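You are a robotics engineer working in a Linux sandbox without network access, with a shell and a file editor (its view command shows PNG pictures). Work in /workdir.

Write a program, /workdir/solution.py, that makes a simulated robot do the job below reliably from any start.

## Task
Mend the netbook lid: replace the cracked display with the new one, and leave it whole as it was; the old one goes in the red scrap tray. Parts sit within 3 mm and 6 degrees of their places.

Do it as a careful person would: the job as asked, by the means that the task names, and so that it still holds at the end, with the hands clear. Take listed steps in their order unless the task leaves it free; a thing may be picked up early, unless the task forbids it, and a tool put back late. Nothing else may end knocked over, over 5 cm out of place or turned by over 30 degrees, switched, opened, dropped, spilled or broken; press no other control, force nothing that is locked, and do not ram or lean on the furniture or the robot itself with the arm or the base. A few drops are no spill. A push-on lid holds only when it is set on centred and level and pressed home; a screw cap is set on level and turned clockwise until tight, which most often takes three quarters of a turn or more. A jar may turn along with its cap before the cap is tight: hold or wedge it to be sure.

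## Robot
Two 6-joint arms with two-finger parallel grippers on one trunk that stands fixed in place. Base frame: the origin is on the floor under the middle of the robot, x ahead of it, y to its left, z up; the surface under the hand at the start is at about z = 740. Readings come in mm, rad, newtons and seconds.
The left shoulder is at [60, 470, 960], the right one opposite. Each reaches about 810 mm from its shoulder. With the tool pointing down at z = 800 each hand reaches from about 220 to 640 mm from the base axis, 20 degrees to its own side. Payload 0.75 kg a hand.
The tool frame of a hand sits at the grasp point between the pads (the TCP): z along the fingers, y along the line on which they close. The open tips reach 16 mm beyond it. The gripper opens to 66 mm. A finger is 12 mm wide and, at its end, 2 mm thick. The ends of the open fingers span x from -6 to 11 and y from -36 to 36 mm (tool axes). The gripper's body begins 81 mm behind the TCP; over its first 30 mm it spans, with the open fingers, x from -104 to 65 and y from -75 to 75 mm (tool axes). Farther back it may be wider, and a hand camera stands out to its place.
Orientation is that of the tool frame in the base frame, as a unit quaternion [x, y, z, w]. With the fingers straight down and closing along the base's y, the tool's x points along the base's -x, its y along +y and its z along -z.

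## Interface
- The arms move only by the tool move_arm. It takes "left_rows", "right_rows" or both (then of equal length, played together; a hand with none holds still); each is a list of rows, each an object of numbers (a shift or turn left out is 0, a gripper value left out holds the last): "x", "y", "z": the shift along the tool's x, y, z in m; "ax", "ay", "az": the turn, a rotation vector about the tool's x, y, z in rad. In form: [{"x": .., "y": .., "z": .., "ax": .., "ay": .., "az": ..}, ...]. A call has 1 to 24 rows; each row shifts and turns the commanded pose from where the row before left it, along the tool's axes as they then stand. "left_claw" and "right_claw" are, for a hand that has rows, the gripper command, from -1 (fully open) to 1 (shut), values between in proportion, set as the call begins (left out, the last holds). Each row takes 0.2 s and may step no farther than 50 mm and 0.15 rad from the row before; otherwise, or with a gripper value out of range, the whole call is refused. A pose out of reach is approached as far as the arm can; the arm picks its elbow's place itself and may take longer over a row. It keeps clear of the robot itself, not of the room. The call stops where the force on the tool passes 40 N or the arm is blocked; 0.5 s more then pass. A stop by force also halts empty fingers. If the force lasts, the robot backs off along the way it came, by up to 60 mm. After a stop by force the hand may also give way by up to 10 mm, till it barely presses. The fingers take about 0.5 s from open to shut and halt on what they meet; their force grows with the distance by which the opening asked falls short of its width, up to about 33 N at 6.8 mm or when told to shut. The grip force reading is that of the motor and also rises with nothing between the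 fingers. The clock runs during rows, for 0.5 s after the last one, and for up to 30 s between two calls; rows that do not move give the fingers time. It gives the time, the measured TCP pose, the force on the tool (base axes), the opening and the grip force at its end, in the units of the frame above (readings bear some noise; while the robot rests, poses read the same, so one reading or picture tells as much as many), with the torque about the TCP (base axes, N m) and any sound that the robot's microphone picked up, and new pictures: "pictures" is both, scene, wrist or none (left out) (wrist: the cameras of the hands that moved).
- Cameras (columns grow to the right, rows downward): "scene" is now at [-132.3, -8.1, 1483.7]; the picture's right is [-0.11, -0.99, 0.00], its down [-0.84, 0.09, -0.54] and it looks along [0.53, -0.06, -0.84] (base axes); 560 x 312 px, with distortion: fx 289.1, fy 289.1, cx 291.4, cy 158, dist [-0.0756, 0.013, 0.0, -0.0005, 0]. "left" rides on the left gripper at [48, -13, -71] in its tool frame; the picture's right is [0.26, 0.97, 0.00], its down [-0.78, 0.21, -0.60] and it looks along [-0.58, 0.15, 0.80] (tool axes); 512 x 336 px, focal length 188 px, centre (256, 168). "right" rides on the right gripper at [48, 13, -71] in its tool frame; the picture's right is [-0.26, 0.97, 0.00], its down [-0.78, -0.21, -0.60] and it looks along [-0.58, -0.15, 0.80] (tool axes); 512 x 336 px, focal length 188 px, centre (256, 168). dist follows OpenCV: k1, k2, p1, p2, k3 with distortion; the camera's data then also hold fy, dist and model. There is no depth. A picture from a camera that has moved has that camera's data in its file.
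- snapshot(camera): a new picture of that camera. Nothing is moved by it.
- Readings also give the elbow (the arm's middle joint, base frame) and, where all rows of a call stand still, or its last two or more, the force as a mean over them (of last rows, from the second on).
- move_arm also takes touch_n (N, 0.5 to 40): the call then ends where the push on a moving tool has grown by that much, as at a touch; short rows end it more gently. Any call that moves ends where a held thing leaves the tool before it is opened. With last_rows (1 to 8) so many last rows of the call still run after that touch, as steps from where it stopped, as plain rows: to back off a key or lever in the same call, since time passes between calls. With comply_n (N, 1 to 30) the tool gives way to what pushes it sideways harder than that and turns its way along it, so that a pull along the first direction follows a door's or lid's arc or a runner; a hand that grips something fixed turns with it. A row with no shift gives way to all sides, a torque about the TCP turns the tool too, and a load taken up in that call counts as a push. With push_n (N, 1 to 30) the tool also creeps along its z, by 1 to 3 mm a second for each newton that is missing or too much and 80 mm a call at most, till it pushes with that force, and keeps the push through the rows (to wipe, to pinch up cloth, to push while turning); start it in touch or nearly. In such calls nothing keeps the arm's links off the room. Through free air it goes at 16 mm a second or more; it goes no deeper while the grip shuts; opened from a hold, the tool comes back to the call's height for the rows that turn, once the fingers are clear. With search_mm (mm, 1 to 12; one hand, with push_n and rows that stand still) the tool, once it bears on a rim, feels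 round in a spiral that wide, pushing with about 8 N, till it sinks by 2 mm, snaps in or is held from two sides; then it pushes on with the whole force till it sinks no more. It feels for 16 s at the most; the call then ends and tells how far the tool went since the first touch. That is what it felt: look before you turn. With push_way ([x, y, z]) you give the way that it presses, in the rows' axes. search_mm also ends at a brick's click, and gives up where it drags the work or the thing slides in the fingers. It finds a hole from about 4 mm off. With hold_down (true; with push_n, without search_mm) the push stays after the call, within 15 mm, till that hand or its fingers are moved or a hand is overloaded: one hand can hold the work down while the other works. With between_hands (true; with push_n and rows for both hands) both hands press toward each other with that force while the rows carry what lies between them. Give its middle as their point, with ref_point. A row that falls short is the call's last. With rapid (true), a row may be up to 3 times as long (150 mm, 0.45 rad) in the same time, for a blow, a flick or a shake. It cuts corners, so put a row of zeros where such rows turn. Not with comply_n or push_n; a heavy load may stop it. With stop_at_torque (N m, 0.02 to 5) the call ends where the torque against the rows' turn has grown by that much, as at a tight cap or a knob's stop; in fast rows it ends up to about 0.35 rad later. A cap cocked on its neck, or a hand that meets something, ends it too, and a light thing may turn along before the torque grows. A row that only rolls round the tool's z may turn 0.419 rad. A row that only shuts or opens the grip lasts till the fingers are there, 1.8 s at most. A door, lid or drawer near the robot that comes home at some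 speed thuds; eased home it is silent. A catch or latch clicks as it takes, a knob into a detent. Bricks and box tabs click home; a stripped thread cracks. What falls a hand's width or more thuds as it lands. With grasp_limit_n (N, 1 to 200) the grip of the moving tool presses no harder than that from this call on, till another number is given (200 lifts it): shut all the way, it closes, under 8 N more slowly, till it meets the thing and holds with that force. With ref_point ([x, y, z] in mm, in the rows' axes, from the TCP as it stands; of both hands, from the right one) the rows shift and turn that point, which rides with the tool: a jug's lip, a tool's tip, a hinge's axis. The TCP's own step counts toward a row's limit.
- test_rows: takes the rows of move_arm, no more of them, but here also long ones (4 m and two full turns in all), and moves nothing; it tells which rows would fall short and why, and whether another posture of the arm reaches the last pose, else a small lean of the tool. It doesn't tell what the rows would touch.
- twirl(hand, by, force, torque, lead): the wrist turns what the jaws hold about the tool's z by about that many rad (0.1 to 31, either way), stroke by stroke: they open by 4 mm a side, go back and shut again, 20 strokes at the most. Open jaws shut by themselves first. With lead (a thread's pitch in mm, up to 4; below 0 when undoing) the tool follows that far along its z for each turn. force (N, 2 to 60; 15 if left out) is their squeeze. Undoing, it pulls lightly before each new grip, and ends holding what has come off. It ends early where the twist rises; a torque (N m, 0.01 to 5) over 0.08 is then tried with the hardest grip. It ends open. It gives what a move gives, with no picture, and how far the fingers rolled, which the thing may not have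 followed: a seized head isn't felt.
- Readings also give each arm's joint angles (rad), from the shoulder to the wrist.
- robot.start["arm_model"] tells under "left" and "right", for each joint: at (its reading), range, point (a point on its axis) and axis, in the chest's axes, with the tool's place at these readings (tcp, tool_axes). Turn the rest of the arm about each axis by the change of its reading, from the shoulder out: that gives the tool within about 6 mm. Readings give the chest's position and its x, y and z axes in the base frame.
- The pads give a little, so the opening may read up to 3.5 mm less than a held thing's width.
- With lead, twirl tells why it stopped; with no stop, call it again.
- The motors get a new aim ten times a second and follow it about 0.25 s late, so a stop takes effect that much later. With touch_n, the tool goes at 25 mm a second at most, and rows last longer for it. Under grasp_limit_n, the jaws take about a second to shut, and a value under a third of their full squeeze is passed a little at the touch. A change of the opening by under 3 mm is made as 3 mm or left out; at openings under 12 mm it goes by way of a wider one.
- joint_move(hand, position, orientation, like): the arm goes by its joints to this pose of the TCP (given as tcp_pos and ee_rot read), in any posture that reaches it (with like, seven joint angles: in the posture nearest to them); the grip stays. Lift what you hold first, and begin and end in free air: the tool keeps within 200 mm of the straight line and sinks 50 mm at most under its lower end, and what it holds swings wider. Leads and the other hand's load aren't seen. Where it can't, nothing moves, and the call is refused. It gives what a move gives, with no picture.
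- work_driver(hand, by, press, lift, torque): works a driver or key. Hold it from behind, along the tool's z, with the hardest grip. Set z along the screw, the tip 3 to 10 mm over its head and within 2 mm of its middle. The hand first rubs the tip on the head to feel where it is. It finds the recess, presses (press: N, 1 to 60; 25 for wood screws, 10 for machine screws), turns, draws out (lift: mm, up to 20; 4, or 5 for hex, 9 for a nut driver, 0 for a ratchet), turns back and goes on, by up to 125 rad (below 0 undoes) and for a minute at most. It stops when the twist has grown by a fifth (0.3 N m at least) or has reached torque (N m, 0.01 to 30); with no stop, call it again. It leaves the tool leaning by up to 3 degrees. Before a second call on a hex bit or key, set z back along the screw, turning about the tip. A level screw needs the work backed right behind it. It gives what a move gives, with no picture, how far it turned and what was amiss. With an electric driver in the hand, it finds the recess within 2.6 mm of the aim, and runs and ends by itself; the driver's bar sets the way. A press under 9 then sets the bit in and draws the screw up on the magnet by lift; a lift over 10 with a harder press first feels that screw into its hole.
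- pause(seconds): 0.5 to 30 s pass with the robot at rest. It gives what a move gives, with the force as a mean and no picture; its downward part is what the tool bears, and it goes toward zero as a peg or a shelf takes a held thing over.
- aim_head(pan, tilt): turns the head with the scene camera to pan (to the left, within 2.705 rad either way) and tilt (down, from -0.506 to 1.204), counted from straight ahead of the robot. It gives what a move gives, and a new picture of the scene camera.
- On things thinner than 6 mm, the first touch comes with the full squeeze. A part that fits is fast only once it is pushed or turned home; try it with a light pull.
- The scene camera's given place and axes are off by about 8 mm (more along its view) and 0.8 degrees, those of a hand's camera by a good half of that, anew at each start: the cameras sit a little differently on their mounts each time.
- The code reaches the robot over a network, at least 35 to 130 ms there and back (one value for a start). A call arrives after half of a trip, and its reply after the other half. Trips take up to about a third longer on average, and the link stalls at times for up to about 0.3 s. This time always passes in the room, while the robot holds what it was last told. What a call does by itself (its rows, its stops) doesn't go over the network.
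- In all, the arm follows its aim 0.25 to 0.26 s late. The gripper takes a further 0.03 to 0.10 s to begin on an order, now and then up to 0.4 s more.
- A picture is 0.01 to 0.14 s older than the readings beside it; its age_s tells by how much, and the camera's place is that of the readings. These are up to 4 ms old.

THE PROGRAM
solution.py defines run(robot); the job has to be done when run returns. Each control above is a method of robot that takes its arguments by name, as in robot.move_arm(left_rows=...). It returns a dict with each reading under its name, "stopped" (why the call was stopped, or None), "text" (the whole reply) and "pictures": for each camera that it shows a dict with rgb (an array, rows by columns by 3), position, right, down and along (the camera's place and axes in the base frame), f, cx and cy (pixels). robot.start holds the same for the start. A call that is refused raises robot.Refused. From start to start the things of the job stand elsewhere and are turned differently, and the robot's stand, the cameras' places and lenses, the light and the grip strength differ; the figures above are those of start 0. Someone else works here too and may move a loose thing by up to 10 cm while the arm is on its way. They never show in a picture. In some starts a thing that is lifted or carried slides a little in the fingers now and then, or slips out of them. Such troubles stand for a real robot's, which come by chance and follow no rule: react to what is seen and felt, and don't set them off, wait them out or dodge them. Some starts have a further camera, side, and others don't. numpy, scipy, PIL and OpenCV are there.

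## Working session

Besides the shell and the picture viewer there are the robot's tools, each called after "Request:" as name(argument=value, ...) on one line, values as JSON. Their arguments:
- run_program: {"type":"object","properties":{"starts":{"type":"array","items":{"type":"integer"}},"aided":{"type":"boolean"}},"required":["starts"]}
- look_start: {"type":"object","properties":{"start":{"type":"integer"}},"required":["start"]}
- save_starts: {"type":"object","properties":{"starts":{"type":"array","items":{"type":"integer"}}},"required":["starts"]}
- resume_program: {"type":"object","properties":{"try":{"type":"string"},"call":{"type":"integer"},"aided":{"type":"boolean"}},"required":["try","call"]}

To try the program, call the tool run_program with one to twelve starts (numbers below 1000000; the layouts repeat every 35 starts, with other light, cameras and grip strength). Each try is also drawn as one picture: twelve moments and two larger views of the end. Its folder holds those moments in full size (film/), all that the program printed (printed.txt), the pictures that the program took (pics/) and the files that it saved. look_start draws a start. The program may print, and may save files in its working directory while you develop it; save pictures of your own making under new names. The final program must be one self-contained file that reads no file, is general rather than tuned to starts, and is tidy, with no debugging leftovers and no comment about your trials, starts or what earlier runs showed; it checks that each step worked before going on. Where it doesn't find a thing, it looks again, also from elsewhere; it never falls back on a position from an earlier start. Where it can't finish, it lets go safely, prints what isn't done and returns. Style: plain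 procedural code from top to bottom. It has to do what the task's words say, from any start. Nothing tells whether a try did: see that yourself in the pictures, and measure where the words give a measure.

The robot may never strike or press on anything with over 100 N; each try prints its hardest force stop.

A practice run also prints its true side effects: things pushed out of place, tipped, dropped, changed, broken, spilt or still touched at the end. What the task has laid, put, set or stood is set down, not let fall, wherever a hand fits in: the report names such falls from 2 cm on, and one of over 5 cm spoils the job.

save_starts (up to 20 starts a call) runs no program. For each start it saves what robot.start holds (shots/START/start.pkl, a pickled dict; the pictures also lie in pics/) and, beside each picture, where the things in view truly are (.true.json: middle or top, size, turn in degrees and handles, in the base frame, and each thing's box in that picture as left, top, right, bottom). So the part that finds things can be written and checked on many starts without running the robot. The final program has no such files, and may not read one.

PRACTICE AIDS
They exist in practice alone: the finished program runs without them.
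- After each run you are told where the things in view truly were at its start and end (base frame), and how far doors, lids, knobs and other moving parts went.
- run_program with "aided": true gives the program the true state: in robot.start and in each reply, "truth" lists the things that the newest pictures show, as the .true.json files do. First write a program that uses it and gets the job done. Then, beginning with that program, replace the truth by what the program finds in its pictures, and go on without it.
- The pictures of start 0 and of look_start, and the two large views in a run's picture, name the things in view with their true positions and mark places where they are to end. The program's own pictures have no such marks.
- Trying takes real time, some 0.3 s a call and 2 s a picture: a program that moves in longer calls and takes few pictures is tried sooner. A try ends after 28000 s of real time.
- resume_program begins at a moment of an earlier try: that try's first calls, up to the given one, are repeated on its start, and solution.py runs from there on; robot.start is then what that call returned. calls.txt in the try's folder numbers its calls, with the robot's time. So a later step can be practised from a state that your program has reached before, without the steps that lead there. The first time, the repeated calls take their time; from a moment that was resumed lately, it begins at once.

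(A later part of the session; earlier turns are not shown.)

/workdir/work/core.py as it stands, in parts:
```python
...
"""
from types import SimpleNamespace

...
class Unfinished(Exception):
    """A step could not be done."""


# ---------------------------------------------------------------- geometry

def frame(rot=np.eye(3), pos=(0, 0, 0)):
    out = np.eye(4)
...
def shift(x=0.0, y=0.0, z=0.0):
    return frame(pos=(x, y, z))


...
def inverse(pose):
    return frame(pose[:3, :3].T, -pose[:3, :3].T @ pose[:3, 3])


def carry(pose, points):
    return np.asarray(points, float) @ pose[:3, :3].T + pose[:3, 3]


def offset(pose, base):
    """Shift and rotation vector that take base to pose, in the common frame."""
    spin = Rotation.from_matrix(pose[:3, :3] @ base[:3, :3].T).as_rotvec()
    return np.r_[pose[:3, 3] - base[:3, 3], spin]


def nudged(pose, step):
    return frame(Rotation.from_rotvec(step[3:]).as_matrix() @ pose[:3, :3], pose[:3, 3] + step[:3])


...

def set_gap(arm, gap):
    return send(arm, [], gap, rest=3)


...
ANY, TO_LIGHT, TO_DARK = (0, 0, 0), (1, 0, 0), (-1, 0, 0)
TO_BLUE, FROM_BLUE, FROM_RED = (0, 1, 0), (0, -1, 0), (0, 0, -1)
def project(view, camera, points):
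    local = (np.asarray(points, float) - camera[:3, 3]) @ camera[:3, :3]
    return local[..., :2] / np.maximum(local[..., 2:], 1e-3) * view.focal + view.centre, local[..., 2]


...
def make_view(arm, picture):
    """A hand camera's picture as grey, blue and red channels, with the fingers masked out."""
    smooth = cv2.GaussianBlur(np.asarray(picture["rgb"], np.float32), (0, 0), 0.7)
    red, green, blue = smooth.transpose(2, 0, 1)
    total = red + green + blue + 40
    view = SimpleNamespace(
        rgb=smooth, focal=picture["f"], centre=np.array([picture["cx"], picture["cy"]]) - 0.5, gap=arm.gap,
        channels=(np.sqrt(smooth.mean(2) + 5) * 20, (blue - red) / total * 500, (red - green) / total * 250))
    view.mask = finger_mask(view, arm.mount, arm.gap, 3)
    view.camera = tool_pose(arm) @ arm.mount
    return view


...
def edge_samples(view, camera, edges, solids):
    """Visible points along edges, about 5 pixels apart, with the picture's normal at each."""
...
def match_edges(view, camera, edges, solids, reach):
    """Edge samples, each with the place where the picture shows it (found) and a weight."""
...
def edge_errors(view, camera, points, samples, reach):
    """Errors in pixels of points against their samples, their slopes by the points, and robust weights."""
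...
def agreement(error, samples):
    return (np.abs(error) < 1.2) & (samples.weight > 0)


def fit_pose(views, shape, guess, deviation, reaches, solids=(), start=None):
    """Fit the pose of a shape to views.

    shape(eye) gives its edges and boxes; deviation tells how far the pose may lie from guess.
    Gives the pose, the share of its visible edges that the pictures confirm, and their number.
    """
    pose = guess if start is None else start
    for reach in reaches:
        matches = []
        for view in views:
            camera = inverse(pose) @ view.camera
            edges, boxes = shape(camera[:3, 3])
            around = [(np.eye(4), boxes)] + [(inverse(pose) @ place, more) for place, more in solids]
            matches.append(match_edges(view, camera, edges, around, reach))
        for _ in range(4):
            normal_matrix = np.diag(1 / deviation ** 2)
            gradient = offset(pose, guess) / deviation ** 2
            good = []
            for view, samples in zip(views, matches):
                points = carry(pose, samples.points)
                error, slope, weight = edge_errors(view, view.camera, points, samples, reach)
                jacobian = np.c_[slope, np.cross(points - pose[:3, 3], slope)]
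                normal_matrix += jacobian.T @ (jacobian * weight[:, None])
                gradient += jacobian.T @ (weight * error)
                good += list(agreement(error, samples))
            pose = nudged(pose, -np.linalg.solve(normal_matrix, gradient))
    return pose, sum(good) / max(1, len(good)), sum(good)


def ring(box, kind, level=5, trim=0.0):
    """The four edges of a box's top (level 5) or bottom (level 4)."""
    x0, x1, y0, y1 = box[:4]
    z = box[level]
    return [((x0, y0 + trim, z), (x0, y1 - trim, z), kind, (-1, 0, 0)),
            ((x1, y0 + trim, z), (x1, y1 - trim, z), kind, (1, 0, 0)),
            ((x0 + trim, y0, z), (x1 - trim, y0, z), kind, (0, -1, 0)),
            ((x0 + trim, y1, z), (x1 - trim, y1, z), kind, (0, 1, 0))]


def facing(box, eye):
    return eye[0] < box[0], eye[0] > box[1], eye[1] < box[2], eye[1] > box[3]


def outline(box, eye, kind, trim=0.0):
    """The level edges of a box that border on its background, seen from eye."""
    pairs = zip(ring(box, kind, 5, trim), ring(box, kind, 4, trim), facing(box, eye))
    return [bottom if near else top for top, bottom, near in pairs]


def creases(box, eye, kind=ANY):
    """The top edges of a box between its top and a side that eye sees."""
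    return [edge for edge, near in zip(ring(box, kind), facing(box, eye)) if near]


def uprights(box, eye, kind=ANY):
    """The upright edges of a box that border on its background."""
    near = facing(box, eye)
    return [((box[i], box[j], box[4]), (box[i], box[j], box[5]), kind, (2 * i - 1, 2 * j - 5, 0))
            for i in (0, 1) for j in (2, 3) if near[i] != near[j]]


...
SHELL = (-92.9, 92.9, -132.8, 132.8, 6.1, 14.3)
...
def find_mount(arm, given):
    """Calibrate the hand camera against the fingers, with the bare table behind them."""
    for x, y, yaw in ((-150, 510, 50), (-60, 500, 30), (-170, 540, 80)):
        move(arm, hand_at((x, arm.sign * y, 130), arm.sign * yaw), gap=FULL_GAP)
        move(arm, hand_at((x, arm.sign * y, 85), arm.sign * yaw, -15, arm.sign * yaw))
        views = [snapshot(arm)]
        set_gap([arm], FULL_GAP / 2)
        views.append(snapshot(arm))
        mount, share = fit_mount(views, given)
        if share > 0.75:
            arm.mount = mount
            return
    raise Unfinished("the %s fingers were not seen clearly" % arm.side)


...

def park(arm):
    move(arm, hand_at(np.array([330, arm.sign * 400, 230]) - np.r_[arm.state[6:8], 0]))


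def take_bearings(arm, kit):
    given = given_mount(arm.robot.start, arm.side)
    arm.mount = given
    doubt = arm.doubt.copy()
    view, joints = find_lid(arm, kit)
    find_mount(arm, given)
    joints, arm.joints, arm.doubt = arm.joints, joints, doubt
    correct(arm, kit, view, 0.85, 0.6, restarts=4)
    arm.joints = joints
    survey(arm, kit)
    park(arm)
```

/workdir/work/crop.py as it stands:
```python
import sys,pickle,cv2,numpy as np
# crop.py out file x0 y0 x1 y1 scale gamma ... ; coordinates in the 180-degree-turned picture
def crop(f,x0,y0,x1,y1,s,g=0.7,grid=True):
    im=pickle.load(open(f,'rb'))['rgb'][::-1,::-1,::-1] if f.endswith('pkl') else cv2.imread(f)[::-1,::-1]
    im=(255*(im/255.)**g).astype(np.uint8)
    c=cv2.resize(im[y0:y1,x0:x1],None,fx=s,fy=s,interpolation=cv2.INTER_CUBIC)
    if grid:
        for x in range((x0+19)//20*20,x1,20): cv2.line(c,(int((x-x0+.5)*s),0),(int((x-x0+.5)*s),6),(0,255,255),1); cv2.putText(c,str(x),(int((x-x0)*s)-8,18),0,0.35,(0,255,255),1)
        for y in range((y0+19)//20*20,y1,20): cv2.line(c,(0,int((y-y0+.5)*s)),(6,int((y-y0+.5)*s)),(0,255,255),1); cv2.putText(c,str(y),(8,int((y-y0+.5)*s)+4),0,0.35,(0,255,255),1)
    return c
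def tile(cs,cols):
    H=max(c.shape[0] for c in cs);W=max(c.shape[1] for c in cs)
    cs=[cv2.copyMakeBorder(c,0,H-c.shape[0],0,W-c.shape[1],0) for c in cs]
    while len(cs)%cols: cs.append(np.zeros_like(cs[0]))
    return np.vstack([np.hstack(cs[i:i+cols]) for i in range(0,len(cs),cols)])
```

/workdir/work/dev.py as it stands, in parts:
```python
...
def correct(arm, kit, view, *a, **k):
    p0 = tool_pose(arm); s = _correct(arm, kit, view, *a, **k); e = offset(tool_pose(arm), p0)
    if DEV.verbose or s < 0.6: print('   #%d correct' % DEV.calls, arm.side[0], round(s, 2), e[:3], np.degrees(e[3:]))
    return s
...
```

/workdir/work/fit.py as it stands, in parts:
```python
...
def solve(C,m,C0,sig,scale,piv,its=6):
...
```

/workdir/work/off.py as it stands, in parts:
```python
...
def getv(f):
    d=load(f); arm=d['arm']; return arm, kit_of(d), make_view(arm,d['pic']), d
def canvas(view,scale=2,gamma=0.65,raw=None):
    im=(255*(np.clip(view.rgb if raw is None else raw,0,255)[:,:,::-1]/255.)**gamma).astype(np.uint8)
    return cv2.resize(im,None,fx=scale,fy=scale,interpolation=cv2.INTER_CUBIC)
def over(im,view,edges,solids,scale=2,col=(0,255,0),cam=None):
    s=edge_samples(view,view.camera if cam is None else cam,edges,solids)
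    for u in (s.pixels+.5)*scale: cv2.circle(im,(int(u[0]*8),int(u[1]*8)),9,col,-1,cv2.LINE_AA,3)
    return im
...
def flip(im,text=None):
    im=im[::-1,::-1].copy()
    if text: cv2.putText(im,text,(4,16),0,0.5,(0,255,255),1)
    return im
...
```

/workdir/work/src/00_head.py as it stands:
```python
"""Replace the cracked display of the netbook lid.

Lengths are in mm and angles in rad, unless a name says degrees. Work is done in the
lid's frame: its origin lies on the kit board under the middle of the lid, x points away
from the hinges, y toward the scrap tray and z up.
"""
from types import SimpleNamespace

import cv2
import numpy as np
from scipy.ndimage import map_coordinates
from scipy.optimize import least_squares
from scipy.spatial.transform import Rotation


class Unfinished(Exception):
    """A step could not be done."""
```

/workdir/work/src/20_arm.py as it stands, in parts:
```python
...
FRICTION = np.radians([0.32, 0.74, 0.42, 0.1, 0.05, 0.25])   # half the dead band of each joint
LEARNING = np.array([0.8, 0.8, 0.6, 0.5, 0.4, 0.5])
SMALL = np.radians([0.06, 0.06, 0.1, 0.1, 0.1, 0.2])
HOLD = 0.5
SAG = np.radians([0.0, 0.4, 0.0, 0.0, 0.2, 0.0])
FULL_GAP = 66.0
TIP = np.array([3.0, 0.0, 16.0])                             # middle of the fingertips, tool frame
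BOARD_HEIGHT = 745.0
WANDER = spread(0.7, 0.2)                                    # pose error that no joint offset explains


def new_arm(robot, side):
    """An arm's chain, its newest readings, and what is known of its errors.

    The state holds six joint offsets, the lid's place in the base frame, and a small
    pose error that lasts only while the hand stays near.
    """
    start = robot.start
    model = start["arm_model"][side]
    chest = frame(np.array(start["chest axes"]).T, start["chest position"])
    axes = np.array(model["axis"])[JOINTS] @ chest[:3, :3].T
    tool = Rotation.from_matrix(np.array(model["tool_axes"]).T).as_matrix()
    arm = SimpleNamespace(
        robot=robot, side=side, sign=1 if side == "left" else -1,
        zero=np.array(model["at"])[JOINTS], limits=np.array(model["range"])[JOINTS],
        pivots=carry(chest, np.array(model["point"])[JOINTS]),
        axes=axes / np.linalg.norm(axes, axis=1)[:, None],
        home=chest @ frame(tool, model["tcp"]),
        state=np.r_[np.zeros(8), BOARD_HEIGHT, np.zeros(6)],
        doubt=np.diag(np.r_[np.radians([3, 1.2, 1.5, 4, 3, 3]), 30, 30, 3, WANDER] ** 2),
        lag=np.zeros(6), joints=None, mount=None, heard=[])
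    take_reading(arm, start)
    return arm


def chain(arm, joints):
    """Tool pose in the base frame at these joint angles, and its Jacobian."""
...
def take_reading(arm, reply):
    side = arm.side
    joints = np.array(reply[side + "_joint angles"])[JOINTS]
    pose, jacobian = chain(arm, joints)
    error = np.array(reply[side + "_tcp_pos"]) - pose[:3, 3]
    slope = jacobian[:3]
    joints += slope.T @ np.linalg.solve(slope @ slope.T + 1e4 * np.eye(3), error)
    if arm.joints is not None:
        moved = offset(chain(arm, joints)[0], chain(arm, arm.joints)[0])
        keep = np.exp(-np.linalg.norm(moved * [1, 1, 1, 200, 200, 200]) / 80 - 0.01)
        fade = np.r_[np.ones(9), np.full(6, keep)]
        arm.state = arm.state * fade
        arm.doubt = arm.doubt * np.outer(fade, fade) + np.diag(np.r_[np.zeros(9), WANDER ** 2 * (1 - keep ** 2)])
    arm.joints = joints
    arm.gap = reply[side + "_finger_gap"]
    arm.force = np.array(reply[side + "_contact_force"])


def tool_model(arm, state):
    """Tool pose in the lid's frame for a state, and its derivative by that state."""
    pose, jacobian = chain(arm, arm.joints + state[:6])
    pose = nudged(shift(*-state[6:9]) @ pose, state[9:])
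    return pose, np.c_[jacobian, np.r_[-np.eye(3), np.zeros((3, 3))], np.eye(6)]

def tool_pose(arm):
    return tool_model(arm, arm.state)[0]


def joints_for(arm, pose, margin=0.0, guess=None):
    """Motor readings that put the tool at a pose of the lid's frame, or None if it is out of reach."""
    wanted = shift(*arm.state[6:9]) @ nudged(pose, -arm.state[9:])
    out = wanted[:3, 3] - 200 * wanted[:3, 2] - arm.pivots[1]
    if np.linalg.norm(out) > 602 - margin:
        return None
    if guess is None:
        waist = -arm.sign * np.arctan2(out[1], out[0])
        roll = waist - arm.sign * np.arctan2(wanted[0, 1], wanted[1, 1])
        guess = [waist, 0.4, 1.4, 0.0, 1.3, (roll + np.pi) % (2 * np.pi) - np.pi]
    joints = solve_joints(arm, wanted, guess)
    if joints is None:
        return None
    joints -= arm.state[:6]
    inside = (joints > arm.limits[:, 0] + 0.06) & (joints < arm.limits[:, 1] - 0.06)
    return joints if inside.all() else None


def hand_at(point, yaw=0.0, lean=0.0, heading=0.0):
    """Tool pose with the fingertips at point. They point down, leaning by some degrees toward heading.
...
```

```bash
cd /workdir/work; cat > fp.py <<'E'
from off import *
def views_of(files, least=0.6):
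    out=[]
    for f in files:
        arm,kit,v,d=getv(f); s=correct(arm,kit,v); v.raw=d['rgb']; v.name=os.path.basename(f); v.arm=arm
        if s>=least: out.append(v)
    return out
def ortho(v,x0,x1,y0,y1,z,s=6,g=.6,step=10):
    ys=np.arange(y1,y0,-1/s); xs=np.arange(x1,x0,-1/s); X,Y=np.meshgrid(xs,ys,indexing='ij')
    px=project(v,v.camera,np.stack([X,Y,np.full_like(X,z)],-1))[0].astype(np.float32)
    im=cv2.remap((255*(v.raw[:,:,::-1]/255.)**g).astype(np.uint8),px[...,0],px[...,1],cv2.INTER_CUBIC)
    for y in range(int(np.ceil(y0/step))*step,int(y1),step): c=int((y1-y)*s); cv2.line(im,(c,0),(c,8),(0,255,255)); cv2.putText(im,str(y),(c-10,20),0,.4,(0,255,255))
    for x in range(int(np.ceil(x0/step))*step,int(x1),step): c=int((x1-x)*s); cv2.line(im,(0,c),(8,c),(0,255,255)); cv2.putText(im,str(x),(10,c+4),0,.4,(0,255,255))
    return im
def fitp(views,make,P,free,reaches=(3,2,1.5,1.5),sd=2.):
    """make(P,eye)->(edges,solids) in the lid frame"""
    P=dict(P); P0=dict(P)
    for reach in reaches:
        H=np.eye(len(free))/sd**2; g=np.array([P[k]-P0[k] for k in free])/sd**2; good=[]
        for v in views:
            eye=v.camera[:3,3]; e,so=make(P,eye); sm=match_edges(v,v.camera,e,so,reach)
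            if not len(sm.which): continue
            T=np.array(e,float); d=T[sm.which,1]-T[sm.which,0]; sh=((sm.points-T[sm.which,0])*d).sum(1)/(d*d).sum(1)
            err,slope,w=edge_errors(v,v.camera,sm.points,sm,reach); J=[]
            for k in free:
                T2=np.array(make({**P,k:P[k]+1e-3},eye)[0],float)
                if T2.shape!=T.shape: T2=T
                J.append((((T2[sm.which,0]+(T2[sm.which,1]-T2[sm.which,0])*sh[:,None])-sm.points)*slope).sum(1)/1e-3)
            J=np.array(J).T; H+=J.T@(J*w[:,None]); g+=J.T@(w*err); good+=list(agreement(err,sm))
        st=np.linalg.solve(H,g)
        for k,s in zip(free,st): P[k]-=s
    print('share %.2f of %d'%(np.mean(good),len(good)),' '.join('%s=%.2f(%.2f)'%(k,P[k],s) for k,s in zip(free,np.sqrt(np.diag(np.linalg.inv(H))))))
    return P
def ov(v,edges,solids,box,s=3.3,g=.6):
    im=flip(over(canvas(v,s,g,v.raw),v,edges,solids,s)); x0,y0,x1,y1=box
    return im[int(y0*s):int(y1*s),int(x0*s):int(x1*s)]
E
python3 - <<'E'
from fp import *
R='../runs/012_start0/'
V=views_of([R+'v%04dl.pkl'%n for n in (159,170,174,176,172)]+['../runs/013_start0/v0211l.pkl','../runs/015_start0/v0270l.pkl'],0.5)
cv2.imwrite('a.png',tile([ortho(V[5],-110,-40,-50,50,11.5),ortho(V[2],-95,-25,60,160,14.2),ortho(V[3],25,95,60,160,14.2),ortho(V[4],-70,90,90,150,22,2.6),ortho(V[6],-100,100,-140,140,9,2.1,step=20),ortho(V[0],-110,-40,-50,50,21.5)],3))
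E
```

```text
(no output)
```

View /workdir/work/a.png

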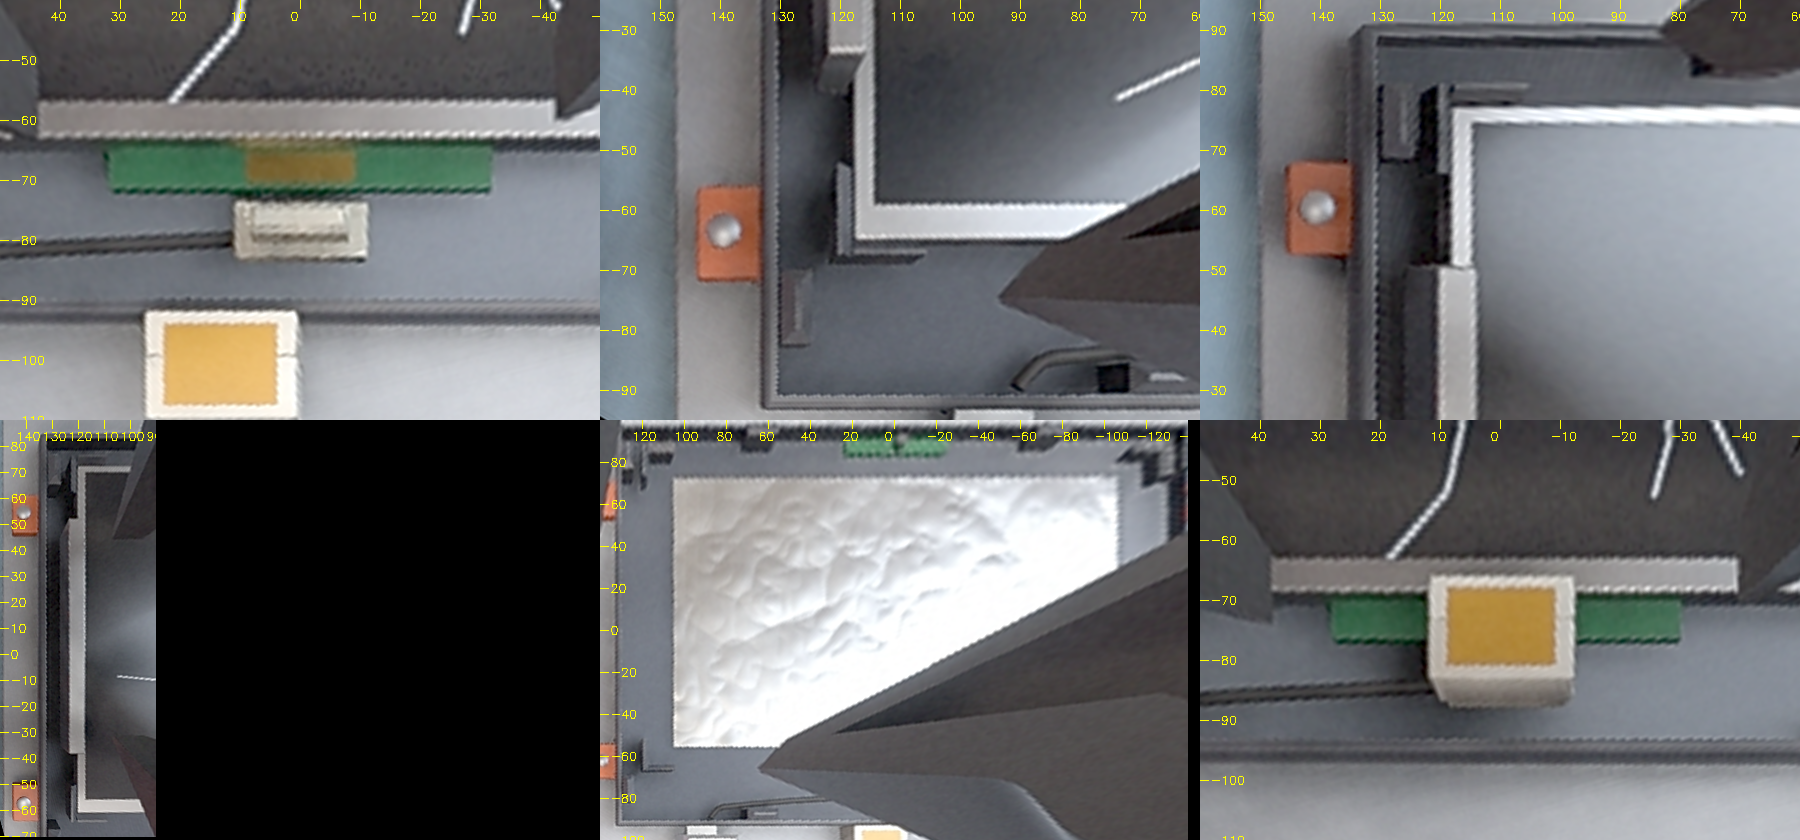

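```bash
cd /workdir/work; cat > m1.py <<'E'
from fp import *
R='../runs/012_start0/'
A=views_of([R+'v%04dl.pkl'%n for n in (159,161,163,165,168,170,172,174,176,178)]+['../runs/013_start0/v%04dl.pkl'%n for n in (182,189)],0.55)
B=views_of(['../runs/013_start0/v%04dl.pkl'%n for n in (209,211,213,215,217,221)],0.55)
C=views_of(['../runs/015_start0/v%04dl.pkl'%n for n in range(270,287,2)]+['../runs/015_start0/v%04dr.pkl'%n for n in (289,291,293)],0.55)
def disp(P,eye):
    body=(P['x0'],P['x1'],-P['y'],P['y'],9,P['z']); glass=(P['g0'],P['g1'],-P['gy'],P['gy'],9,P['z'])
    ears=[(P['e0'],P['e1'],*sorted((s*P['ei'],s*P['eo'])),9,P['ez']) for s in (1,-1)]
    tab=(P['t0'],P['x0'],-P['ty'],P['ty'],9,P['tz'])
    e=ring(body,TO_DARK)+ring(glass,TO_LIGHT)+sum((ring(b,ANY) for b in ears),[])+[ring(tab,ANY)[i] for i in (0,2,3)]
    return e,[(np.eye(4),[body,tab,(-83,-66,-12,12,11,21.5)]+ears)]
P=dict(x0=-64.5,x1=78.3,y=117.5,z=14.2,g0=-58.5,g1=74.7,gy=114,e0=-38,e1=52,ei=117.5,eo=123.5,ez=22,t0=-71.5,ty=32,tz=11)
P=fitp(A+B,disp,P,list(P))
def plug(P,eye):
    b=(P['x0'],P['x1'],P['y0'],P['y1'],P['zb'],P['z']); o=(P['o0'],P['o1'],P['oy0'],P['oy1'],0,P['z'])
    return ring(b,TO_DARK)+ring(o,TO_BLUE)+uprights(b,eye,TO_DARK)+[e for e,n in zip(ring(b,TO_DARK,4),facing(b,eye)) if n][:1],[(np.eye(4),[b])]
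Q=dict(x0=-83,x1=-66,y0=-12,y1=12,zb=11.5,z=21.5,o0=-80.5,o1=-68,oy0=-9,oy1=9); Q=fitp(A,plug,Q,list(Q))
def foil(P,eye): return ring((P['x0'],P['x1'],P['y0'],P['y1'],0,P['z']),TO_DARK),[]
F=dict(x0=-55.5,x1=72,y0=-105,y1=105,z=9); F=fitp(C,foil,F,list(F))
def sock(P,eye):
    b=(P['x0'],P['x1'],P['y0'],P['y1'],9,P['z']); t=(P['t0'],P['t1'],-P['ty'],P['ty'],9,P['tz'])
    return outline(b,eye,TO_DARK)+ring(t,ANY),[(np.eye(4),[b,t])]
S=dict(x0=-83,x1=-73.5,y0=-11,y1=11,z=11,t0=-79.5,t1=-76.5,ty=7,tz=14.5); S=fitp(B,sock,S,list(S),(1.5,1.5,1))
def clamps(P,eye):
    e=[]
    for sx in (1,-1):
        for sy in (1,-1):
            b=(sx*P['x']-P['w'],sx*P['x']+P['w'],*sorted((sy*P['y0'],sy*P['y1'])),6.1,P['z']); e+=outline(b,eye,FROM_RED)
    return e,[(np.eye(4),[SHELL])]
K=dict(x=61,w=7.5,y0=133.5,y1=144,z=9); K=fitp(A+B+C,clamps,K,list(K))
def posts(P,eye):
    e=[];bs=[]
    for s in (1,-1):
        b=(P['x']-P['a'],P['x']+P['a'],s*P['y']-P['b'],s*P['y']+P['b'],6.1,P['z']); t=(P['x']-P['c'],P['x']+P['c'],s*P['y']-P['d'],s*P['y']+P['d'],6.1,P['zt']); e+=ring(b,ANY)+ring(t,ANY)+uprights(b,eye); bs+=[b,t]
    return e,[(np.eye(4),[SHELL]+bs)]
H=dict(x=-101.8,y=92,a=5,b=12.5,z=21,c=2.5,d=10,zt=24); D=views_of(['../runs/010_start0/v%s.pkl'%n for n in ('0077l','0079l','0081l','0122r','0124r','0126r')]); H=fitp(A+B+C+D,posts,H,list(H),(2,1.5,1,1))
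box=(170,150,310,260)
cv2.imwrite('a.png',tile([ov(A[0],*plug(Q,A[0].camera[:3,3]),box,4.5),ov(B[1],*sock(S,B[1].camera[:3,3]),box,4.5),ov(B[2],*sock(S,B[2].camera[:3,3]),box,4.5),ov(D[1],*posts(H,D[1].camera[:3,3]),box,4.5),ov(D[2],*posts(H,D[2].camera[:3,3]),box,4.5),ov(A[7],*disp(P,A[7].camera[:3,3]),box,4.5)],3))
E
python3 m1.py
```

```text
share 0.90 of 3471 x0=-64.37(0.05) x1=79.14(0.14) y=117.54(0.08) z=14.60(0.06) g0=-58.52(0.06) g1=75.15(0.18) gy=114.60(0.06) e0=-38.25(0.32) e1=52.10(0.54) ei=117.67(0.09) eo=123.83(0.08) ez=22.05(0.11) t0=-71.55(0.14) ty=31.91(0.27) tz=11.04(0.29)
share 0.79 of 346 x0=-83.45(0.16) x1=-66.31(0.17) y0=-12.30(0.20) y1=11.76(0.19) zb=11.31(0.84) z=22.17(0.19) o0=-80.88(0.18) o1=-68.53(0.23) oy0=-8.85(0.26) oy1=8.50(0.21)
share 0.98 of 823 x0=-55.45(0.11) x1=72.43(0.14) y0=-105.27(0.11) y1=105.33(0.07) z=9.24(0.10)
share 0.63 of 78 x0=-82.73(0.54) x1=-73.59(0.41) y0=-11.22(0.51) y1=10.95(0.56) z=11.83(0.96) t0=-79.67(0.57) t1=-76.58(0.39) ty=6.87(0.89) tz=14.40(1.05)
share 0.83 of 351 x=62.01(0.15) w=7.43(0.16) y0=132.84(0.14) y1=144.00(0.10) z=10.43(0.19)
share 0.80 of 1233 x=-101.75(0.03) y=92.03(0.07) a=4.56(0.05) b=12.15(0.09) z=21.93(0.13) c=2.80(0.04) d=10.24(0.13) zt=24.57(0.10)
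```

View /workdir/work/a.png

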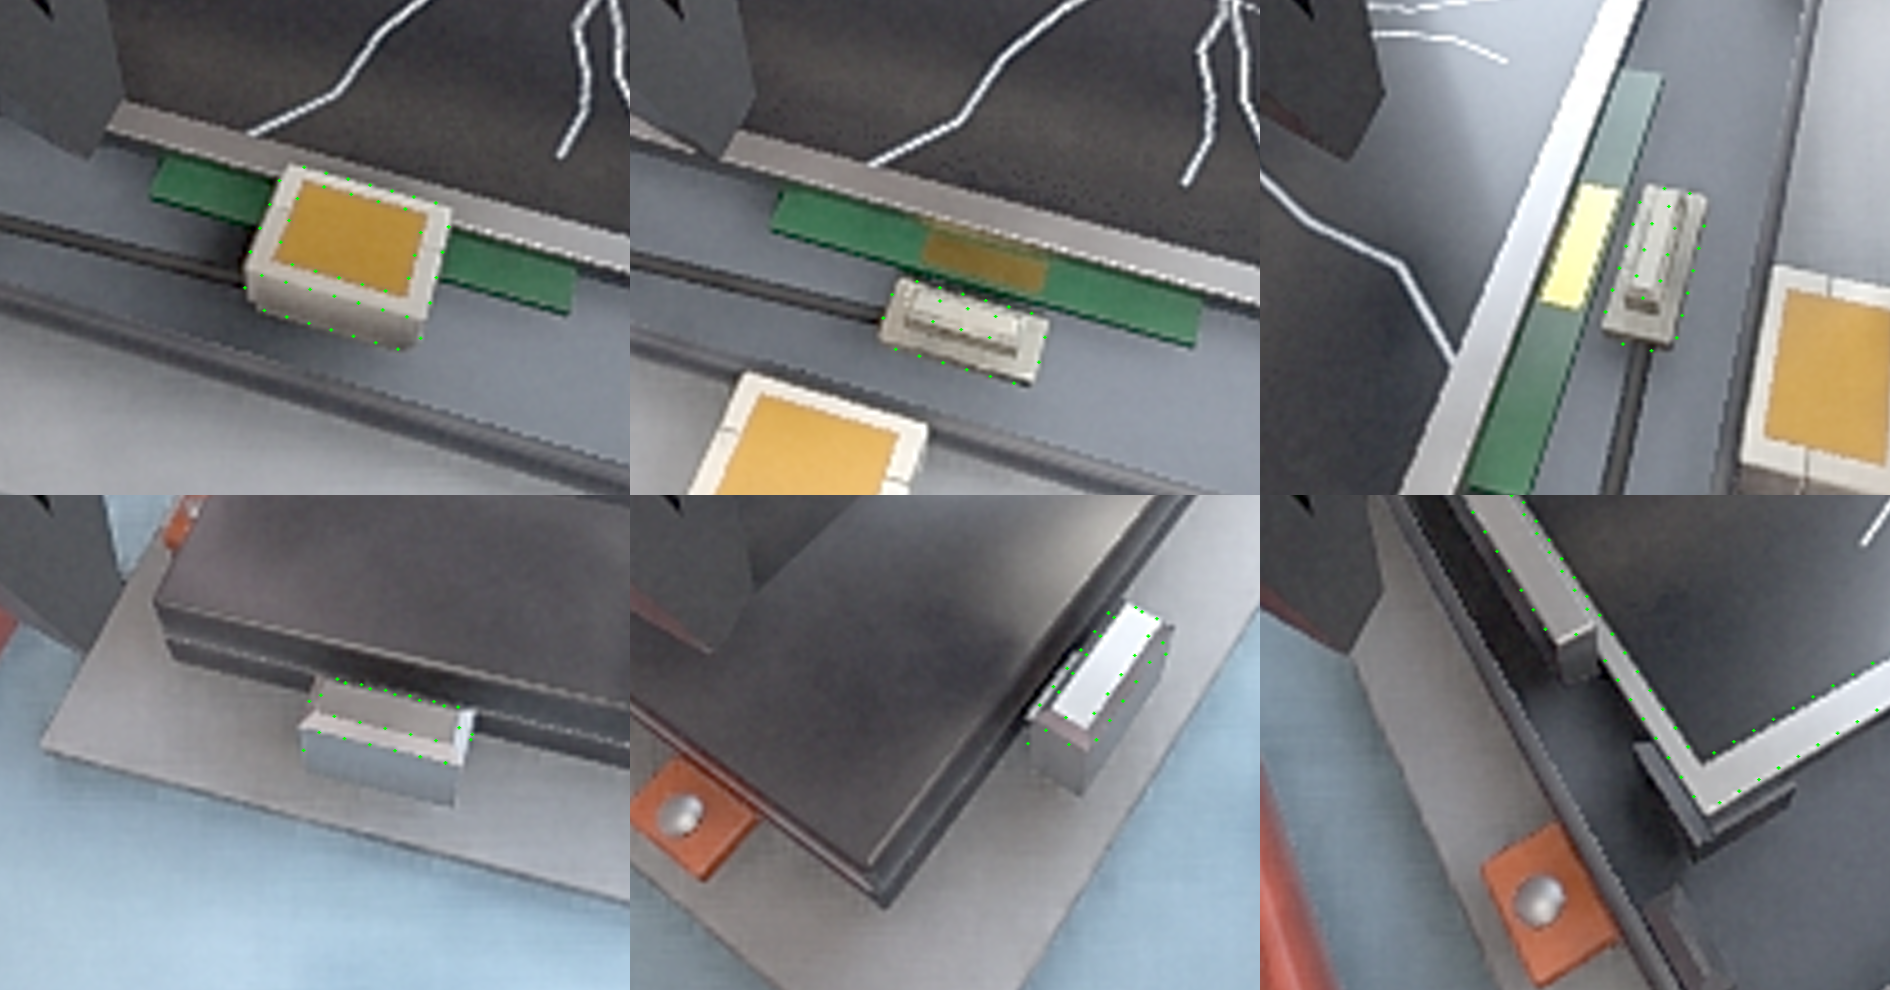

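```bash
cd /workdir/work; python3 - <<'E'
s=open('src/00_head.py').read()
s=s.replace('''    """A step could not be done."""
''','''    """A step could not be done."""


class Again(Exception):
    """An attempt at a step went wrong, and the step is to be begun anew."""
''')
open('src/00_head.py','w').write(s)

s=open('src/20_arm.py').read()
s=s.replace("mount=None, heard=[])","mount=None, part=None, grip=None)")
s=s.replace("""HOLD = 0.5""","""STIFFNESS = np.degrees([1.5, 4.2, 4.0, 0.5, 1.6, 0.2]) * 1000   # N mm per rad""")
s=s.replace('''    arm.force = np.array(reply[side + "_contact_force"])
''','''    arm.force = np.array(reply[side + "_contact_force"])
    follow(arm)


def follow(arm):
    if arm.part is not None:
        arm.part.pose = tool_pose(arm) @ arm.grip
''')
s=s.replace('''def joints_for(''','''def tip_of(pose):
    return carry(pose, TIP)


def joints_for(''')
open('src/20_arm.py','w').write(s)

s=open('src/40_vision.py').read()
a=s.index('def fit_pose');b=s.index('def ring(')
s=s[:a]+'''def fit_pose(views, shape, guess, deviation, reaches, solids=(), pivot=None):
    """Fit the pose of a shape to views.

    shape(eye) gives its edges and boxes; deviation tells how far it may have shifted and turned
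    from guess, in the frame pivot. Gives the pose, the share of its visible edges that the
    pictures confirm, and their number.
    """
    pivot = guess if pivot is None else pivot
    axes = np.kron(np.eye(2), pivot[:3, :3])
    information = axes @ np.diag(1 / deviation ** 2) @ axes.T
    moved, relative = pivot, inverse(pivot) @ guess
    for reach in reaches:
        matches, back = [], inverse(moved @ relative)
        for view in views:
            camera = back @ view.camera
            edges, boxes = shape(camera[:3, 3])
            around = [(np.eye(4), boxes)] + [(back @ place, more) for place, more in solids]
            matches.append(match_edges(view, camera, edges, around, reach))
        for _ in range(4):
            total, gradient, good = information, information @ offset(moved, pivot), []
            for view, samples in zip(views, matches):
                points = carry(moved @ relative, samples.points)
                error, slope, weight = edge_errors(view, view.camera, points, samples, reach)
                jacobian = np.c_[slope, np.cross(points - moved[:3, 3], slope)]
                total = total + jacobian.T @ (jacobian * weight[:, None])
                gradient = gradient + jacobian.T @ (weight * error)
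                good += list(agreement(error, samples))
            moved = nudged(moved, -np.linalg.solve(total, gradient))
    return moved @ relative, sum(good) / max(12, len(good)), sum(good)


'''+s[b:]
s=s.replace('''def uprights(''','''def feet(box, eye, kind=ANY):
    """The bottom edges of the sides of a box that eye sees."""
    return [edge for edge, near in zip(ring(box, kind, 4), facing(box, eye)) if near]


def uprights(''')
a=s.index('def creases');b=s.index('def feet(')
s=s[:a]+s[b:]
open('src/40_vision.py','w').write(s)

s=open('src/60_calib.py').read()
s=s.replace('''    view.camera = tool_pose(arm) @ arm.mount
    view.share''','''        follow(arm)
    view.camera = tool_pose(arm) @ arm.mount
    view.share''')
s=s.replace("set_gap([arm], ","set_gap(arm, ")
a=s.index('def park');b=s.index('def take_bearings')
s=s[:a]+s[b:]
open('src/60_calib.py','w').write(s)
E
cat > src/30_motion.py <<'E'
# ---------------------------------------------------------------- motion

def row_between(before, after):
    local = inverse(before) @ after
    values = np.r_[local[:3, 3] / 1000, Rotation.from_matrix(local[:3, :3]).as_rotvec()]
    return dict(zip(("x", "y", "z", "ax", "ay", "az"), map(float, values)))


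def send(arm, aims, gap=None, rest=1):
    """Command a list of joint angles, one a row. What is heard is noted on the part being worked on."""
    aims = [arm.joints + arm.lag] + aims
    poses = [chain(arm, joints - SAG)[0] for joints in aims]
    rows = [row_between(a, b) for a, b in zip(poses, poses[1:])] + [{"x": 0.0}] * rest
    claw = {} if gap is None else {arm.side + "_claw": 1 - 2 * gap / FULL_GAP}
    for first in range(0, len(rows), 24):
        reply = arm.robot.move_arm(**{arm.side + "_rows": rows[first:first + 24]}, **claw)
        for sound in re.findall("snap|click|pop", reply.get("heard") or ""):
            if arm.work is not None:
                arm.work.clicked = sound != "pop"
        if reply["stopped"]:
            break
    take_reading(arm, reply)
    arm.lag = np.zeros(6) if reply["stopped"] else aims[-1] - arm.joints
    return not reply["stopped"]


def way_through(arm, poses, stride, joints):
    """Joint angles along straight lines through poses, at most stride mm apart; None if out of reach."""
    way = [joints]
    for before, pose in zip(poses, poses[1:]):
        step = offset(pose, before)
        count = int(max(np.linalg.norm(step[:3]) / stride, np.linalg.norm(step[3:]) / min(0.11, stride / 150))) + 1
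        for i in range(1, count + 1):
            way.append(joints_for(arm, nudged(before, step * i / count), guess=way[-1]))
            if way[-1] is None:
                return None
    return way


def move(arm, *poses, stride=35.0, gap=None, free=True, push=0.0):
    """Move the tool through poses, leading each joint by its friction; False if the move was stopped.

    A move that is not free may end in touch; it then presses down with push newtons.
    """
    way = way_through(arm, [tool_pose(arm), *poses], stride, arm.joints)
    if way is None:
        raise Again("the %s arm cannot reach %s" % (arm.side, tip_of(poses[-1]).round()))
    load = -push * chain(arm, way[-1])[1][2] / STIFFNESS
    lead, aims = np.clip(arm.lag, -FRICTION, FRICTION) / 2, []
    for before, joints in zip(way, way[1:]):
        sense = np.clip(((joints - before) * min(len(way) - 1, 5) + load) / SMALL, -1, 1)
        lead = sense * FRICTION + (1 - np.abs(sense)) * lead
        aims += ([] if aims else [before + lead]) + [joints + lead]
    aims += [aims[-1] + load * share for share in (0.3, 0.6, 0.8, 1.0) if push]
    done = send(arm, aims, gap, rest=2 if push else 1)
    if done and free:
        slid = (np.abs(sense) == 1) & ((arm.joints - way[0]) * sense > SMALL)
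        arm.lag += LEARNING * (np.where(slid, lead, np.clip(arm.lag, -FRICTION, FRICTION)) - arm.lag)
    return done


def relax(arm):
    """Stop pressing, without moving away."""
    send(arm, [arm.joints + np.clip(arm.lag, -FRICTION, FRICTION) / 2])


def set_gap(arm, gap):
    send(arm, [], gap, rest=4)


def misfit(pose, goal, points):
    """The largest level and upright distance by which points of pose lie from those of goal."""
    error = carry(pose, points) - carry(goal, points)
    return np.linalg.norm(error[:, :2], axis=1).max(), np.abs(error[:, 2]).max()


def settle(arm, pose, within=0.8, points=(TIP,), stride=10.0, tries=14):
    """Move to pose and correct till these points of the tool's frame are that near, height counting half."""
    for attempt in range(tries):
        move(arm, pose, stride=stride)
        level, upright = misfit(tool_pose(arm), pose, points)
        if max(level, upright / 2) < within * (1 + attempt / tries):
            return


def raised(pose, height):
    """A tool pose lifted till the fingertips are at least that high."""
    return shift(z=max(0, height - tip_of(pose)[2])) @ pose


def travel(arm, pose, gap=None):
    """Take the empty hand to pose by way of free air."""
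    here, there = raised(tool_pose(arm), CLEAR_HEIGHT), raised(pose, CLEAR_HEIGHT)
    if tip_of(tool_pose(arm))[2] < CLEAR_HEIGHT - 10:
        move(arm, here, stride=12)
    last = joints_for(arm, there)
    if last is None:
        raise Again("the %s arm cannot reach %s" % (arm.side, tip_of(pose).round()))
    base = shift(*-arm.state[6:9])
    between = [raised(base @ chain(arm, arm.joints + (last - arm.joints) * share + arm.state[:6])[0], CLEAR_HEIGHT)
               for share in (0.25, 0.5, 0.75) if np.abs(last - arm.joints).max() > 0.5]
    move(arm, *between, there, gap=gap)
    if there[2, 3] > pose[2, 3]:
        move(arm, pose, stride=15)


def park(arm):
    travel(arm, hand_at(np.array([330, arm.sign * 420, 200]) - np.r_[arm.state[6:8], 0]))


E
cat > src/50_shapes.py <<'E'
# ---------------------------------------------------------------- the kit's shapes

# Boxes are (x0, x1, y0, y1, z0, z1).
BOARD = (-205, 135, -440, 440, -5, 0)
PLATE = (-113, 113, -148, 148, 4.1, 6.1)
SHELL = (-92.9, 92.9, -132.8, 132.8, 6.1, 14.3)
FOIL = (-55.4, 72.4, -105.3, 105.3, 9.2, 9.25)
CLAMPS = [(x - 7.4, x + 7.4, y, y + 11.2, 6.1, 10.4) for x in (-62, 62) for y in (-144, 132.8)]
POSTS = [(-106.3, -97.2, y - 12.1, y + 12.1, 6.1, 21.9) for y in (-92, 92)]
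BEZEL = (-93, 93, -132.8, 132.8, 14.3, 24.5)
WINDOW = (-53.4, 74.3, -112, 112, 14.3, 24.5)
PANEL = (-64.4, 79.1, -117.5, 117.5, 9.3, 14.6)
GLASS = (-58.5, 75.2, -114.6, 114.6, 9.3, 14.6)
EARS = [(-38.2, 52, -123.8, -117.6, 9.3, 22), (-38.2, 52, 117.6, 123.8, 9.3, 22)]
TAB = (-71.5, -64.4, -32, 32, 9.8, 11)
TRAY = (-90, 90, -135.5, 135.5, 4, 21.7)
COVER = (-7.5, 7.5, -15, 15, -17, 0)
COVER_LIP = (-7.5, 16.3, -15, 15, -2, 0)
PLUG = (-8.55, 8.55, -12, 12, -10.5, 0)
PLUG_LABEL = (-6.1, 6.2, -8.7, 8.7, -1, 0)
TABLE_HEIGHT = -5.0


def frame_boxes(outer, inner):
    x0, x1, y0, y1, z0, z1 = outer
    return [(x0, inner[0], y0, y1, z0, z1), (inner[1], x1, y0, y1, z0, z1),
            (x0, x1, y0, inner[2], z0, z1), (x0, x1, inner[3], y1, z0, z1)]


def corners(box):
    return np.array([(x, y, box[4]) for x in box[:2] for y in box[2:4]])


def tray_shape(eye):
    return outline(TRAY, eye, FROM_RED, 12), frame_boxes((-88, 88, -133, 133, 4, 21.7), (-87, 87, -132, 132))


def bezel_shape(eye):
    return ring(BEZEL, ANY) + ring(WINDOW, ANY) + uprights(BEZEL, eye), frame_boxes(BEZEL, WINDOW)


def display_shape(eye):
    edges = ring(PANEL, ANY) + ring(GLASS, TO_LIGHT) + ring(EARS[0], ANY) + ring(EARS[1], ANY)
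    return edges + [ring(TAB, ANY)[i] for i in (0, 2, 3)], [PANEL, TAB] + EARS


def cover_shape(eye):
    return ring(COVER_LIP, ANY) + uprights(COVER, eye) + feet(COVER, eye), [COVER, COVER_LIP]


def plug_shape(eye):
    return ring(PLUG, ANY) + ring(PLUG_LABEL, TO_BLUE) + uprights(PLUG, eye) + feet(PLUG, eye), [PLUG]


def placed(pose, shape, eye):
    """A shape's edges in the frame in which it has this pose, and its solid."""
    edges, boxes = shape(carry(inverse(pose), eye))
    edges = [(carry(pose, a), carry(pose, b), kind, pose[:3, :3] @ out) for a, b, kind, out in edges]
    return edges, (pose, boxes)


def solids_of(kit, but=None):
    """All that can hide an edge: the lid and the parts whose place is known."""
    lid = [PLATE] + frame_boxes(SHELL, (-90.5, 90.5, -130.5, 130.5)) + POSTS
    return [(np.eye(4), lid)] + [(part.pose, part.shape(np.zeros(3))[1]) for part in kit.values()
                                 if part.pose is not None and part is not but]


def fixed_scene(kit, eye, rough):
    """Edges that stand fast in the lid's frame, and all that can hide them."""
    near, _, right, left = ring(BOARD, FROM_BLUE)
    edges = outline(PLATE, eye, TO_BLUE) + [near, right, left]
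    edges += [((BOARD[1], 250 * s, 0), (BOARD[1], 440 * s, 0), FROM_BLUE, (1, 0, 0)) for s in (1, -1)]
    if not rough:
        edges += feet(SHELL, eye, TO_LIGHT) + ring(FOIL, TO_DARK)
        edges += [edge for box in CLAMPS for edge in outline(box, eye, FROM_RED)]
        edges += [edge for box in POSTS for edge in ring(box, ANY)]
    for part in kit.values():
        if part.fast and (part.name == "tray" or not rough):
            edges += placed(part.pose, part.shape, eye)[0]
    return edges, solids_of(kit)


def new_kit():
    """The parts, each at its seat in the lid but for the new display.

    grips are the fingertips' places on a part, with a cost; width is what the fingers then
    close on; entry is the height over the seat at which its guides begin.
    """
    def part(name, shape, box, seat, grips=(), width=0.0, entry=0.0, aside=None):
        return SimpleNamespace(name=name, shape=shape, box=box, seat=seat, pose=seat, grips=grips, width=width,
                               entry=entry, aside=aside, large=box[3] > 100, fast=True, clicked=True)
    cover = [((-1.7, 0, -10.5), 0)]
    bars = [((x, y, 17.3), abs(x + 3) / 2) for x in (-3, -22, -40) for y in (122.4, -122.4)]
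    ears = [((x, y, GLASS[5]), abs(x - 7)) for x in (7, -8, 22) for y in (120.7, -120.7)]
    parts = [
        part("tray", tray_shape, TRAY, shift(-107, 300)),
        part("left cover", cover_shape, COVER, shift(-101.8, 92, 27.2), cover, 30, 14.5, shift(-162, 80, 17)),
        part("right cover", cover_shape, COVER, shift(-101.8, -92, 27.2), cover, 30, 14.5, shift(-162, -80, 17)),
        part("bezel", bezel_shape, BEZEL, np.eye(4), bars, 20.8, 5.0, shift(-70, 586, TABLE_HEIGHT - BEZEL[4])),
        part("plug", plug_shape, PLUG, shift(-74.9, 0, 22.1), [((-1, 0, -6), 0)], 24, 5.0, shift(-158, 0, 10.5)),
        part("old display", display_shape, PANEL, np.eye(4), ears, 6.2, 5.5, shift(-111, 300, TRAY[4] - PANEL[4])),
        part("new display", display_shape, PANEL, np.eye(4), ears, 6.2, 5.5)]
    kit = {part.name: part for part in parts}
    kit["new display"].pose = None
    for name in ("plug", "old display", "new display"):
        kit[name].fast = False
    return kit


E
python3 - <<'E'
s=open('/workdir/work/src/00_head.py').read()
s=s.replace("from types","import re\nfrom types")
open('/workdir/work/src/00_head.py','w').write(s)
s=open('/workdir/work/src/20_arm.py').read()
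s=s.replace("part=None, grip=None)","work=None, part=None, grip=None)")
s=s.replace("BOARD_HEIGHT = 745.0\n","BOARD_HEIGHT = 745.0\nCLEAR_HEIGHT = 70.0\n")
open('/workdir/work/src/20_arm.py','w').write(s)
E
cat > dev.py <<'E'
# ---- development hooks
import pickle, copy, os, time, types, io
np.set_printoptions(suppress=True, linewidth=170, precision=2)
DEV = SimpleNamespace(calls=0, kit=None, verbose=False, log=[], truth=None, robot=None, t=0)
class Spy:
    def __init__(s, r): s._r = r; s.start = r.start; s.Refused = r.Refused; DEV.robot = s
    def __getattr__(s, name):
        f = getattr(s._r, name)
        def g(**kw):
            out = f(**kw); DEV.calls += 1; DEV.last = out
            if name != 'snapshot':
                DEV.t = out['t']
                DEV.log.append((DEV.calls, name, kw, {k: v for k, v in out.items() if k not in ('pictures', 'text')}))
                if out['stopped'] or out.get('heard'): print('   #%d' % DEV.calls, (out['stopped'] or '')[:150], 'HEARD ' + out['heard'] if out.get('heard') else '')
            return out
        return g
class Out(pickle.Pickler):
    def persistent_id(s, o): return 'robot' if isinstance(o, Spy) else o.__name__ if isinstance(o, types.FunctionType) and o.__name__.endswith('_shape') else None
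class In(pickle.Unpickler):
    def persistent_load(s, n): return DEV.robot if n == 'robot' else globals()[n]
def dump(o, name):
    with open(name, 'wb') as f: Out(f).dump(o)
def snapshot(arm):
    r = arm.robot.snapshot(camera=arm.side); pic = r['pictures'][arm.side]; DEV.truth = r.get('truth')
    dump(dict(pic=pic, rgb=pic['rgb'], arm=arm, kit=DEV.kit, truth=r.get('truth'), call=DEV.calls), 'v%04d%s.pkl' % (DEV.calls, arm.side[0]))
    return make_view(arm, pic)
def tr(name): return [(t.get('centre'), t['yaw'], t.get('tilt')) for t in DEV.truth or [] if 'yaw' in t and name in t['name']]
def show(arm, tag=''):
    p = tool_pose(arm) @ shift(*TIP)
    print('#%d' % DEV.calls, tag, arm.side[0], 'tip', p[:3, 3], 'z', p[:3, 2], 'F', arm.force, 'gap', arm.gap, 'lag', np.degrees(arm.lag))
def dg(e): return np.r_[e[:3], np.degrees(e[3:])]
def checkpoint(name, arms, kit):
    dump(dict(arms=arms, kit=kit, calls=DEV.calls), 'cp_%s.pkl' % name.replace(' ', '_')); print('== checkpoint', name, 'call', DEV.calls, 't', DEV.t)
def restore(robot, path):
    d = In(open(path, 'rb')).load(); DEV.calls = d['calls']; DEV.kit = d['kit']
    return d['arms'], d['kit']
def flush(): pickle.dump(DEV.log, open('log.pkl', 'wb'))
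def note(*a): print('#%d' % DEV.calls, *a)
_correct = correct
def correct(arm, kit, view, *a, **k):
    p0 = tool_pose(arm); s = _correct(arm, kit, view, *a, **k); e = offset(tool_pose(arm), p0)
    if DEV.verbose or s < 0.6 or np.linalg.norm(e[:3]) > 2: print('   #%d correct' % DEV.calls, arm.side[0], round(s, 2), dg(e))
    return s
E
cat > off.py <<'E'
import pickle, glob, copy, sys, os
import core
from core import *
from crop import tile
np.set_printoptions(suppress=True, linewidth=170, precision=2)
class In(pickle.Unpickler):
    def persistent_load(s, n): return None if n == 'robot' else getattr(core,n)
def load(f): return In(open(f,'rb')).load()
def getv(f):
    d=load(f); arm=d['arm']; kit=d['kit']
    if kit and isinstance(kit['tray'],dict):
        old=kit; kit=new_kit(); arm.part=None
        for k,p in old.items(): kit[k].pose=p['pose']; kit[k].fast=p['fast'] and p['pose'] is not None
    v=make_view(arm,d['pic']); v.raw=d['rgb']
    return arm, kit, v, d
def canvas(view,scale=2,gamma=0.65,raw=None):
    im=(255*(np.clip(view.rgb if raw is None else raw,0,255)[:,:,::-1]/255.)**gamma).astype(np.uint8)
    return cv2.resize(im,None,fx=scale,fy=scale,interpolation=cv2.INTER_CUBIC)
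def over(im,view,edges,solids,scale=2,col=(0,255,0),cam=None):
    s=edge_samples(view,view.camera if cam is None else cam,edges,solids)
    for u in (s.pixels+.5)*scale: cv2.circle(im,(int(u[0]*8),int(u[1]*8)),9,col,-1,cv2.LINE_AA,3)
    return im
def scene(view,kit,scale=2,raw=None,gamma=.65):
    im=canvas(view,scale,gamma,raw); e,so=fixed_scene(kit,view.camera[:3,3],False); over(im,view,e,so,scale)
    for n,p in kit.items():
        if p.pose is not None and not p.fast: over(im,view,placed(p.pose,p.shape,view.camera[:3,3])[0],so,scale,(0,255,255))
    return im
def flip(im,text=None):
    im=im[::-1,::-1].copy()
    if text: cv2.putText(im,text,(4,16),0,0.5,(0,255,255),1)
    return im
def dg(e): return np.r_[e[:3],np.degrees(e[3:])]
E
sed -i "s/    im=pickle.load(open(f,'rb'))\['rgb'\]/    from off import load\n    im=load(f)['rgb']/" crop.py
```

```text
(no output)
```

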